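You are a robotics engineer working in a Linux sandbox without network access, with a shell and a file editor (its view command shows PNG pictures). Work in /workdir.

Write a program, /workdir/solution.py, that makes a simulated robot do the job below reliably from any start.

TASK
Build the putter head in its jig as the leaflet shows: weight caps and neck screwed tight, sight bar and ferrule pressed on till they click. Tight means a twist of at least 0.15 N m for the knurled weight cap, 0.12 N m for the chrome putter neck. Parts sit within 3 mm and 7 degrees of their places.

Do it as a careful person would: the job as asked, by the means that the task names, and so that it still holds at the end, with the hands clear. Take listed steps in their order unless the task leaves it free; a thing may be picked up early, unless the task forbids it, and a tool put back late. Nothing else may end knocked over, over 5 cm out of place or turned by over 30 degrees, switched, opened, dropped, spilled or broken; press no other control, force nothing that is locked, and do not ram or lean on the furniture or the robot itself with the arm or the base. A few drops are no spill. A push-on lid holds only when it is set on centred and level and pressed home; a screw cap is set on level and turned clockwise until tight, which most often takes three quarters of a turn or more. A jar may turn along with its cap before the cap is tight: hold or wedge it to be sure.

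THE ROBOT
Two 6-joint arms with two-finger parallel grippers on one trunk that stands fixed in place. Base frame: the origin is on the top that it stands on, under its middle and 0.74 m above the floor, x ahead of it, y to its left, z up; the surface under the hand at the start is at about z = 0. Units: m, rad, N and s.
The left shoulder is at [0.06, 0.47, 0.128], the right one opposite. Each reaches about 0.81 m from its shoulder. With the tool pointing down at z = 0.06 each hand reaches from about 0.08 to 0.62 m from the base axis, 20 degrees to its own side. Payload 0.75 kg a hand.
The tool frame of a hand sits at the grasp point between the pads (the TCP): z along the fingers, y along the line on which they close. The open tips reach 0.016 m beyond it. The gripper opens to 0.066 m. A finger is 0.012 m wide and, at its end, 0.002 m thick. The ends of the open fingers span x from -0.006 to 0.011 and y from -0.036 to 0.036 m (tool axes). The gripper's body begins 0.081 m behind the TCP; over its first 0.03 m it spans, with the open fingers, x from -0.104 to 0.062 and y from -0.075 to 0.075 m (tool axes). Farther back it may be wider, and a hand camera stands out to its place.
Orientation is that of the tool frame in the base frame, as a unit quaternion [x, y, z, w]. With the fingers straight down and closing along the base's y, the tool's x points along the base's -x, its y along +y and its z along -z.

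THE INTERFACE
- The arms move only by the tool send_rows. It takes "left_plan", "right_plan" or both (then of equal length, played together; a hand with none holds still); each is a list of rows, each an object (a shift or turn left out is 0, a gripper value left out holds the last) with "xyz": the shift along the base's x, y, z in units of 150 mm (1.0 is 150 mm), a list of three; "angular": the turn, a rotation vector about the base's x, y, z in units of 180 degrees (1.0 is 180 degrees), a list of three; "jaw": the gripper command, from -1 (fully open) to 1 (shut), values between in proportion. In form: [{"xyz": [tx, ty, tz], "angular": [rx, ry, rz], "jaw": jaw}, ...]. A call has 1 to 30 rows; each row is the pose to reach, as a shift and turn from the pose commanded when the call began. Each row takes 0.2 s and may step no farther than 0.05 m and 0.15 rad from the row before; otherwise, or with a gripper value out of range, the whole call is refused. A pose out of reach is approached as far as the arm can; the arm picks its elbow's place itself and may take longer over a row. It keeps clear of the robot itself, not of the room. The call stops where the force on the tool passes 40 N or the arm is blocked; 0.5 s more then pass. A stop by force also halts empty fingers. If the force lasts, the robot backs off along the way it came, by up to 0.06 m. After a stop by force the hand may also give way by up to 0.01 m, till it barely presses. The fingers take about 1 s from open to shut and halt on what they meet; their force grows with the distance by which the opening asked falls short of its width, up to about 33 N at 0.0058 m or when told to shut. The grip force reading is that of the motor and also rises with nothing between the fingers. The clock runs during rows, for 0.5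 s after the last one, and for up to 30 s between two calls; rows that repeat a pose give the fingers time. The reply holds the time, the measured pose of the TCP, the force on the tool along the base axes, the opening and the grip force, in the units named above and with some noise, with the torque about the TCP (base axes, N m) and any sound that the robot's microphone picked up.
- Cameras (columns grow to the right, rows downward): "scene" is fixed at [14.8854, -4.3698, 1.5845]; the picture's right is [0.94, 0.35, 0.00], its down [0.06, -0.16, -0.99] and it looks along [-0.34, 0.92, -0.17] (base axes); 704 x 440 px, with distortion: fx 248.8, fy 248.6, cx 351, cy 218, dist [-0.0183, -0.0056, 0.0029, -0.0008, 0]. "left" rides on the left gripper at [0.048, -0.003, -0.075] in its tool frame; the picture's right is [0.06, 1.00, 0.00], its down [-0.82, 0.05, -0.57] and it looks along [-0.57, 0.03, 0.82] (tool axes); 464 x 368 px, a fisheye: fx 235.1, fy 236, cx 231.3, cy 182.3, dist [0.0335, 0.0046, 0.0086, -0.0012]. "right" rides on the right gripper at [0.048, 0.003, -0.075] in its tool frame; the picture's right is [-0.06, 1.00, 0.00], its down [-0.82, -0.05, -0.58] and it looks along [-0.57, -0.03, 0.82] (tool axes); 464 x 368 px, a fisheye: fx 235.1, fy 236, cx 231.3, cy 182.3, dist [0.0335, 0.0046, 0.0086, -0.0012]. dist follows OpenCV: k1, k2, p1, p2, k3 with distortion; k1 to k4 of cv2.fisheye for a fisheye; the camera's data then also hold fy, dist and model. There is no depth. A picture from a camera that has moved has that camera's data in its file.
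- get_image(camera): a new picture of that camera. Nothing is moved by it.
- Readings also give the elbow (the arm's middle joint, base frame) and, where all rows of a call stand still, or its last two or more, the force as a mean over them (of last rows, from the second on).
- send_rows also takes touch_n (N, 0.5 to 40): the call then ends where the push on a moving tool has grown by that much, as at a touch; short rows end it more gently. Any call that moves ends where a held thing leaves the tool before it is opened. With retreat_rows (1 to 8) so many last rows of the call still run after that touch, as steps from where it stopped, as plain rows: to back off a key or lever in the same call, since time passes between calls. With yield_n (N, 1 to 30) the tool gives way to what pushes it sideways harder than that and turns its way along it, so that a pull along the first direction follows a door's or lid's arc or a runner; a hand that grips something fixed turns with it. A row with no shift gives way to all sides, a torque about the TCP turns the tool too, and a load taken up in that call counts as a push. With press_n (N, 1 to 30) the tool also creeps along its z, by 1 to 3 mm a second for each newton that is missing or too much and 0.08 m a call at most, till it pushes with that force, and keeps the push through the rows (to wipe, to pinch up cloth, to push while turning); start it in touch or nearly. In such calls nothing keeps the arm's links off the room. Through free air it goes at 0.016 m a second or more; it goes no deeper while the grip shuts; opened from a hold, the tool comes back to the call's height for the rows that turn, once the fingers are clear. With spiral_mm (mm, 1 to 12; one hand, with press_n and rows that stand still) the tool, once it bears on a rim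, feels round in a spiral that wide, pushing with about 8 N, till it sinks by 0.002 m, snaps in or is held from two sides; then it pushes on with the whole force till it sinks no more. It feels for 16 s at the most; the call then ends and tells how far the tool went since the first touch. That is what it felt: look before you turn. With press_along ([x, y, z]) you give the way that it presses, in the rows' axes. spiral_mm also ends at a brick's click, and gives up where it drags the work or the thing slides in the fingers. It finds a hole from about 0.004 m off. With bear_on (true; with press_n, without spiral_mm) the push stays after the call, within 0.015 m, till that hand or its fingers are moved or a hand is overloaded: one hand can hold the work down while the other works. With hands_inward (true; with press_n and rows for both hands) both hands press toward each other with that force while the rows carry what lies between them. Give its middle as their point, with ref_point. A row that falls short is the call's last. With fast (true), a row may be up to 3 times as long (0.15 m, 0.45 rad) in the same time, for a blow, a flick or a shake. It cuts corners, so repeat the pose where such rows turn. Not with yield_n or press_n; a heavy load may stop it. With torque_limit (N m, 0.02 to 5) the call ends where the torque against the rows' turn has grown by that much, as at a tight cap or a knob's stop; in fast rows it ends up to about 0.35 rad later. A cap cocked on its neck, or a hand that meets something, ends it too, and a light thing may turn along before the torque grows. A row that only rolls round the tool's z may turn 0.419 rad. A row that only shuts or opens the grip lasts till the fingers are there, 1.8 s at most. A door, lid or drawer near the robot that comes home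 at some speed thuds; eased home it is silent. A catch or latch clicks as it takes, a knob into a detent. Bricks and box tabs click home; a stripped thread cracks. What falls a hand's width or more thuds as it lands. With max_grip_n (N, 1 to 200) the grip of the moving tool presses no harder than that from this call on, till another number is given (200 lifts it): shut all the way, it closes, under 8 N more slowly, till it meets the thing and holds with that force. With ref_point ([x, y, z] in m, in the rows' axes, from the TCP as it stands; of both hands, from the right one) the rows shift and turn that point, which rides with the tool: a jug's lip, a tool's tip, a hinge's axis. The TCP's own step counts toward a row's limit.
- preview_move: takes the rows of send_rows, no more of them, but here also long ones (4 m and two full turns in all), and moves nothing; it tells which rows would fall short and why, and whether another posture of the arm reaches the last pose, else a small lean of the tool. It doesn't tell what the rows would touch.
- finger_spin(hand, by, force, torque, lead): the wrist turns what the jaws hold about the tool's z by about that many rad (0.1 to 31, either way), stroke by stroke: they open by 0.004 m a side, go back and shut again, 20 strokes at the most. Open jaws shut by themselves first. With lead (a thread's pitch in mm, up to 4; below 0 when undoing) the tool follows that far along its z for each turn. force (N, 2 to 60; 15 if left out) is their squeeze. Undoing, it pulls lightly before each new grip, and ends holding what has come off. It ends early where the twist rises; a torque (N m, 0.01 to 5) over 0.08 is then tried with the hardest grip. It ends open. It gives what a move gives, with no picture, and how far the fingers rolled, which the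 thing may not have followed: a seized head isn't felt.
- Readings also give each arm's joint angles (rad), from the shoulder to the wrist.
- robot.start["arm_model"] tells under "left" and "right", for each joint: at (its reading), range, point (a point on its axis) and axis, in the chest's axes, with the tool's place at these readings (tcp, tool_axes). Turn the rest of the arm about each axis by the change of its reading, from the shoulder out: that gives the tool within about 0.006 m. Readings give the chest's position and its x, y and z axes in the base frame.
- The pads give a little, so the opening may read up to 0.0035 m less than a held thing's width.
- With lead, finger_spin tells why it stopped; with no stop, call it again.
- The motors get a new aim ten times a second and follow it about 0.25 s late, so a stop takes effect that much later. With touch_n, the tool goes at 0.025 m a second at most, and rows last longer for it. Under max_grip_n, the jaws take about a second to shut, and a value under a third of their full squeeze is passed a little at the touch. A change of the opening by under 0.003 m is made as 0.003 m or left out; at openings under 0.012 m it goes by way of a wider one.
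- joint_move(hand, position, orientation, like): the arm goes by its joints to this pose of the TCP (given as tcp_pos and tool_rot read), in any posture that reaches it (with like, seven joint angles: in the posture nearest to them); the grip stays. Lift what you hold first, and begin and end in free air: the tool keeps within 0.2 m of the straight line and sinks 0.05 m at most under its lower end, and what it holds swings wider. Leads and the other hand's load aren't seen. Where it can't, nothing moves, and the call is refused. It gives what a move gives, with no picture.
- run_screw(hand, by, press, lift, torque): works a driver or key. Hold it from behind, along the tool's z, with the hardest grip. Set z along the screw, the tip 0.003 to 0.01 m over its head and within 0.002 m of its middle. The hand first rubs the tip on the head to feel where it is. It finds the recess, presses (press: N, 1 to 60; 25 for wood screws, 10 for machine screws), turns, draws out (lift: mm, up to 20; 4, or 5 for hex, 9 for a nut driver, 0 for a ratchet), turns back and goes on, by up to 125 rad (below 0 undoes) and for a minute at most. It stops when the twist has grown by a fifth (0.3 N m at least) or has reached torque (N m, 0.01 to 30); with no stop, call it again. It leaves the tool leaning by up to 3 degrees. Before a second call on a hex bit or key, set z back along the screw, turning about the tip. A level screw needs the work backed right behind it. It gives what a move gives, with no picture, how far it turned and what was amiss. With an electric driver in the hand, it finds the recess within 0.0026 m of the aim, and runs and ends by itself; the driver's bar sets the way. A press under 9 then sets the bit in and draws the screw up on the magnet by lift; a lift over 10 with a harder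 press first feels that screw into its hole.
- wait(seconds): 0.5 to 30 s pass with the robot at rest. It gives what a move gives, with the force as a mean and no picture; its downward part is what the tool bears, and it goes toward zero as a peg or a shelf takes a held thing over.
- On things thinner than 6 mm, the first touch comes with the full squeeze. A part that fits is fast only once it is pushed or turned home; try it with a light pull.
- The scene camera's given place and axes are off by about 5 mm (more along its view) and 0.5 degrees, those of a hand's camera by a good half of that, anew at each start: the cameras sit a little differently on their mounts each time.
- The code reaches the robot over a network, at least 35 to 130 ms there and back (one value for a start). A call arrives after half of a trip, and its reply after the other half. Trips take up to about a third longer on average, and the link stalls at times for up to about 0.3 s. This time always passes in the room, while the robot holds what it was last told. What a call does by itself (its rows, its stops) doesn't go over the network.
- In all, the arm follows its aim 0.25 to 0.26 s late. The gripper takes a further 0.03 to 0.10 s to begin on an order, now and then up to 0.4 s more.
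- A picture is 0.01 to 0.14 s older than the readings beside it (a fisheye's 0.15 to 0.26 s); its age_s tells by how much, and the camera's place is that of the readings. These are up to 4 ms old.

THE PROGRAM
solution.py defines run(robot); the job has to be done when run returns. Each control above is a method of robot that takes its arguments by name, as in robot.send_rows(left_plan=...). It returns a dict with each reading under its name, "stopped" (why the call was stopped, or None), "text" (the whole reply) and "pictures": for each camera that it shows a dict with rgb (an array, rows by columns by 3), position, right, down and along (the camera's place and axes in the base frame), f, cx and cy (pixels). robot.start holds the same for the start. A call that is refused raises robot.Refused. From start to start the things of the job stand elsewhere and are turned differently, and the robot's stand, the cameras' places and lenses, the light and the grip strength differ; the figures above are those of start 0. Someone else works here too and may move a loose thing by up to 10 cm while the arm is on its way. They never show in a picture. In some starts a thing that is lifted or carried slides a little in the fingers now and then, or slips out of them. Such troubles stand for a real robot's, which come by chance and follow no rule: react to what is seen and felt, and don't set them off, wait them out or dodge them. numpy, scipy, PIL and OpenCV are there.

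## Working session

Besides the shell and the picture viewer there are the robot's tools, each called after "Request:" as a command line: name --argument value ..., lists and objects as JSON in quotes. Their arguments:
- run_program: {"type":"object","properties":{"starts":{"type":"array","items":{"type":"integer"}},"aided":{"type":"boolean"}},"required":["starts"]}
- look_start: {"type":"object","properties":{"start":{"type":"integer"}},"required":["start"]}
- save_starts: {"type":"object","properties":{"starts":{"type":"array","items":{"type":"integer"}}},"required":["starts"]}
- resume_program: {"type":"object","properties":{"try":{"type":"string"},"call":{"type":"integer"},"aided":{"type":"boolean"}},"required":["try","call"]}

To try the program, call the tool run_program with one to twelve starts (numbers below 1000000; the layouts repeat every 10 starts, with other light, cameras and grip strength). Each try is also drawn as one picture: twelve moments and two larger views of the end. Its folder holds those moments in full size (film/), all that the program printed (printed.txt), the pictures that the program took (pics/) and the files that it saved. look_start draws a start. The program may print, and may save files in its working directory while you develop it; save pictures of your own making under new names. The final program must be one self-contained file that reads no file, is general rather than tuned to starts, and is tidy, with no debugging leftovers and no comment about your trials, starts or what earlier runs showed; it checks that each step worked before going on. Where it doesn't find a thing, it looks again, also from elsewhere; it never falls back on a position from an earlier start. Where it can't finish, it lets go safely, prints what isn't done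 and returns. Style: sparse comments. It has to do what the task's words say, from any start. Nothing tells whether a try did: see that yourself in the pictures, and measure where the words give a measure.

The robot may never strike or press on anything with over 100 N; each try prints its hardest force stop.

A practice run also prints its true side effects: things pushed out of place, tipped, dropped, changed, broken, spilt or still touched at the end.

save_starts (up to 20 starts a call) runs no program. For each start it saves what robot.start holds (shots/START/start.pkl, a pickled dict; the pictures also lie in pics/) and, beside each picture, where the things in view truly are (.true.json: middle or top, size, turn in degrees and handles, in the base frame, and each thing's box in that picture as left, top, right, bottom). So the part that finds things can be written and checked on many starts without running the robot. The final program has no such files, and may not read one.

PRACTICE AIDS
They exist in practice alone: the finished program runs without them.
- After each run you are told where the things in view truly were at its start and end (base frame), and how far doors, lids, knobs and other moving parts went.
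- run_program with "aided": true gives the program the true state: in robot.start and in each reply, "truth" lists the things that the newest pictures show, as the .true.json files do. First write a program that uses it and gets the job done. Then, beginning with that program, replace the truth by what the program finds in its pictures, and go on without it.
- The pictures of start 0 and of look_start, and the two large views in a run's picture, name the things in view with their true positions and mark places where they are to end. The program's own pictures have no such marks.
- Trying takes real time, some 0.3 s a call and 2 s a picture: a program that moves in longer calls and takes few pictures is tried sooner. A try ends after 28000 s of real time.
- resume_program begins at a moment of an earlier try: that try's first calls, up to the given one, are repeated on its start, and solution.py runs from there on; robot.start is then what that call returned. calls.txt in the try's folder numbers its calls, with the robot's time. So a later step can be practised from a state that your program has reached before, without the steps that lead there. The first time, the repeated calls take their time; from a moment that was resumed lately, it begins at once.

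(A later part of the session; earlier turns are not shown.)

```bash
cd /workdir; sed -n '/STEP 10/,$p' runs/013_start6/notes.txt | cut -c1-170 | sed -n '1,200p' | grep -v -E "route|orient" | head -75; python3 tools/snaps.py 13:6 585r,595r,599,610r,614,619 3 2 110 20 350 240
```

```text
#577 === STEP 10 sight bar
#577 plan sight bar right lean 0 cost 1.86 True (381.5 -405.3 29.1 y95.4 t0.0) (305.1 -130.2 61.2 y-1.1 t0.0)
#580 locate sight bar 0.00 [0.00 -0.03 0.00 | 0.00 -0.00 -0.02]
#580   truth locate sight bar (381.7 -408.0 8.0 y5.4 t0.0) true [ 322. -340.   13.] yaw 5.0 tilt 0, est-true [ 59.7 -68.    0.1]
#580 TROUBLE sight bar Lost("the sight bar isn't where it was")
#585   spot sight bar (0, 0) (485.3 -444.7 0.0 y79.8 t0.0) 0.08 0.02
#585   spot sight bar (0, 0) (485.2 -444.7 0.0 y-100.3 t0.0) 0.08 0.02
#585   spot sight bar (0, 0) (499.0 -447.2 0.0 y79.7 t0.0) 0.07 0.02
#585   spot sight bar (0, 90) (321.0 -340.6 13.0 y3.6 t90.0) 0.74 0.45
#585   spot sight bar (0, 90) (330.4 -339.8 13.0 y-175.4 t90.0) 0.90 0.59
#585   spot sight bar (0, 90) (321.9 -354.4 13.0 y3.1 t90.0) 0.51 0.22
#585   spot sight bar (0, -90) (330.4 -339.9 13.0 y4.6 t90.0) 0.88 0.57
#585   spot sight bar (0, -90) (321.0 -340.5 13.0 y-176.6 t90.0) 0.73 0.44
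#585   spot sight bar (0, -90) (331.5 -354.8 13.0 y4.4 t90.0) 0.53 0.22
#585   spot sight bar (0, 180) (325.4 -340.4 18.2 y4.6 t0.0) 0.90 0.59
#585   spot sight bar (0, 180) (325.4 -340.3 18.2 y-175.4 t0.0) 0.90 0.59
#585   spot sight bar (0, 180) (326.5 -353.9 18.2 y4.4 t0.0) 0.54 0.24
#585 find sight bar 0.59 (330.4 -339.8 13.0 y-175.4 t90.0) peg board
#585   truth find sight bar (330.4 -339.8 13.0 y-175.4 t90.0) true [ 322. -340.   13.] yaw 5.0 tilt 0, est-true [ 3.3 -0.2 -0. ]
#585 plan sight bar right lean -42 cost 8.72 True (311.9 -341.3 25.8 y4.6 t48.0) (302.6 -117.4 58.5 y88.9 t42.0)
#588 locate sight bar 0.49 [0.11 0.27 -0.00 | 0.00 0.00 0.13]
#588   truth locate sight bar (330.6 -339.9 13.0 y-175.3 t90.0) true [ 322. -340.   13.] yaw 5.0 tilt 0, est-true [ 3.5 -0.3 -0. ]
#590 locate sight bar 0.34 [0.10 0.55 0.00 | 0.00 0.00 -0.33]
#590   truth locate sight bar (330.6 -339.9 13.0 y-175.3 t90.0) true [ 322. -340.   13.] yaw 5.0 tilt 0, est-true [ 3.5 -0.3 -0. ]
#590 TROUBLE sight bar Lost("the sight bar isn't where it was")
#595   spot sight bar (0, 0) (325.5 -340.5 8.0 y4.4 t0.0) 0.73 0.64
#595   spot sight bar (0, 0) (325.5 -340.5 8.0 y-175.6 t0.0) 0.73 0.63
#595   spot sight bar (0, 0) (324.5 -327.3 8.0 y4.4 t0.0) 0.47 0.30
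#595   spot sight bar (0, 90) (327.4 -340.3 13.0 y4.4 t90.0) 0.60 0.19
#595   spot sight bar (0, 90) (337.2 -339.6 13.0 y-175.8 t90.0) 0.60 0.19
#595   spot sight bar (0, 90) (326.2 -325.4 13.0 y4.5 t90.0) 0.40 0.09
#595   spot sight bar (0, -90) (337.2 -339.6 13.0 y4.2 t90.0) 0.61 0.20
#595   spot sight bar (0, -90) (327.4 -340.4 13.0 y-175.6 t90.0) 0.59 0.19
#595   spot sight bar (0, -90) (326.3 -326.9 13.0 y-175.5 t90.0) 0.42 0.10
#595   spot sight bar (0, 180) (332.3 -340.0 18.2 y4.5 t0.0) 0.60 0.19
#595   spot sight bar (0, 180) (332.3 -340.0 18.2 y-175.6 t0.0) 0.59 0.19
#595   spot sight bar (0, 180) (331.4 -328.1 18.2 y4.4 t0.0) 0.44 0.11
#595 find sight bar 0.30 (324.5 -327.3 8.0 y4.4 t0.0) peg board
#595   truth find sight bar (324.5 -327.3 8.0 y4.4 t0.0) true [ 322. -340.   13.] yaw 5.0 tilt 0, est-true [ 2.5 12.7  0.1]
#595 plan sight bar right lean 0 cost 2.66 True (327.2 -327.1 29.1 y4.4 t0.0) (302.3 -127.5 61.2 y88.9 t0.0)
#597 locate sight bar 0.59 [0.21 0.04 -0.00 | 0.00 0.00 -0.02]
#597   truth locate sight bar (324.6 -327.5 8.0 y4.3 t0.0) true [ 322. -340.   13.] yaw 5.0 tilt 0, est-true [ 2.6 12.5  0.1]
#599 locate sight bar 0.58 [-0.26 0.01 -0.00 | 0.00 0.00 0.12]
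#599   truth locate sight bar (324.6 -327.2 8.0 y4.4 t0.0) true [ 322. -340.   13.] yaw 5.0 tilt 0, est-true [ 2.6 12.8  0.1]
#605  steer 4 4 [-0.79  0.63 -0.  ] 4.61 [ 0.66 -0.61 -0.1 ]
#605 TROUBLE sight bar Lost("the fingers don't get round the sight bar")
#610   spot sight bar (0, 0) (327.8 -342.6 8.0 y4.9 t0.0) 0.74 0.62
#610   spot sight bar (0, 0) (327.9 -342.7 8.0 y-175.1 t0.0) 0.73 0.62
#610   spot sight bar (0, 0) (326.8 -330.2 8.0 y4.8 t0.0) 0.52 0.33
#610   spot sight bar (0, 90) (322.9 -343.1 13.0 y4.8 t90.0) 0.59 0.40
#610   spot sight bar (0, 90) (339.6 -341.6 13.0 y-175.0 t90.0) 0.72 0.23
#610   spot sight bar (0, 90) (328.5 -327.3 13.0 y4.9 t90.0) 0.41 0.09
#610   spot sight bar (0, -90) (339.6 -341.7 13.0 y4.9 t90.0) 0.73 0.23
#610   spot sight bar (0, -90) (322.8 -343.0 13.0 y-175.2 t90.0) 0.58 0.39
#610   spot sight bar (0, -90) (328.6 -329.0 13.0 y-175.1 t90.0) 0.41 0.09
#610   spot sight bar (0, 180) (327.8 -342.7 18.2 y4.8 t0.0) 0.59 0.40
#610   spot sight bar (0, 180) (327.8 -342.7 18.2 y-175.3 t0.0) 0.59 0.40
#610   spot sight bar (0, 180) (333.6 -328.9 18.2 y4.9 t0.0) 0.42 0.10
#610 find sight bar 0.33 (326.8 -330.2 8.0 y4.8 t0.0) peg board
#610   truth find sight bar (326.8 -330.2 8.0 y4.8 t0.0) true [ 324. -342.   13.] yaw 5.0 tilt 0, est-true [ 2.8 11.8  0.1]
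#610 plan sight bar right lean 0 cost 2.36 True (326.6 -327.5 29.1 y94.8 t0.0) (305.0 -130.3 61.2 y-1.2 t0.0)
#612 locate sight bar 0.51 [0.42 -0.05 0.00 | 0.00 0.00 0.20]
#612   truth locate sight bar (326.8 -330.6 8.0 y5.0 t0.0) true [ 324. -342.   13.] yaw 5.0 tilt 0, est-true [ 2.8 11.4  0.1]
#614 locate sight bar 0.52 [0.09 -0.01 -0.00 | 0.00 -0.00 0.03]
#614   truth locate sight bar (326.8 -330.7 8.0 y5.0 t0.0) true [ 324. -342.   13.] yaw 5.0 tilt 0, est-true [ 2.8 11.3  0.1]
#617  steer 1 0 [-0.04  0.56  0.  ] 0.32 [0.15 0.07 0.45]
#618 shut 8.80 [ 0.5 -0.2  0.4]
#619 locate sight bar 0.48 [0.04 0.04 -0.00 | -0.00 0.00 -0.35]
#619   truth locate sight bar (326.8 -330.7 8.0 y4.7 t0.0) true [ 324. -342.   13.] yaw 5.0 tilt 0, est-true [ 2.8 11.3  0.1]
#619  in hand vs plan [-0.14 -0.11 0.28 | 0.12 -0.07 -0.16]
#624  frame 0.67 (0.2 5.4 14.0 y-0.6 t0.0)
#624 hold sight bar 0.55 [0.03 0.02 0.29 | -0.00 -1.62 0.10] 8.80
#624   truth over sight bar (301.8 -130.3 62.2 y-91.5 t1.6) true [ 284. -130.   67.] yaw -91.0 tilt 0, est-true [17.6 -0.3  0.3]
#626  frame 0.69 (0.2 5.4 14.0 y-0.7 t0.0)
#626 hold sight bar 0.57 [0.02 0.01 -0.08 | -0.00 0.08 0.05] 8.80
```

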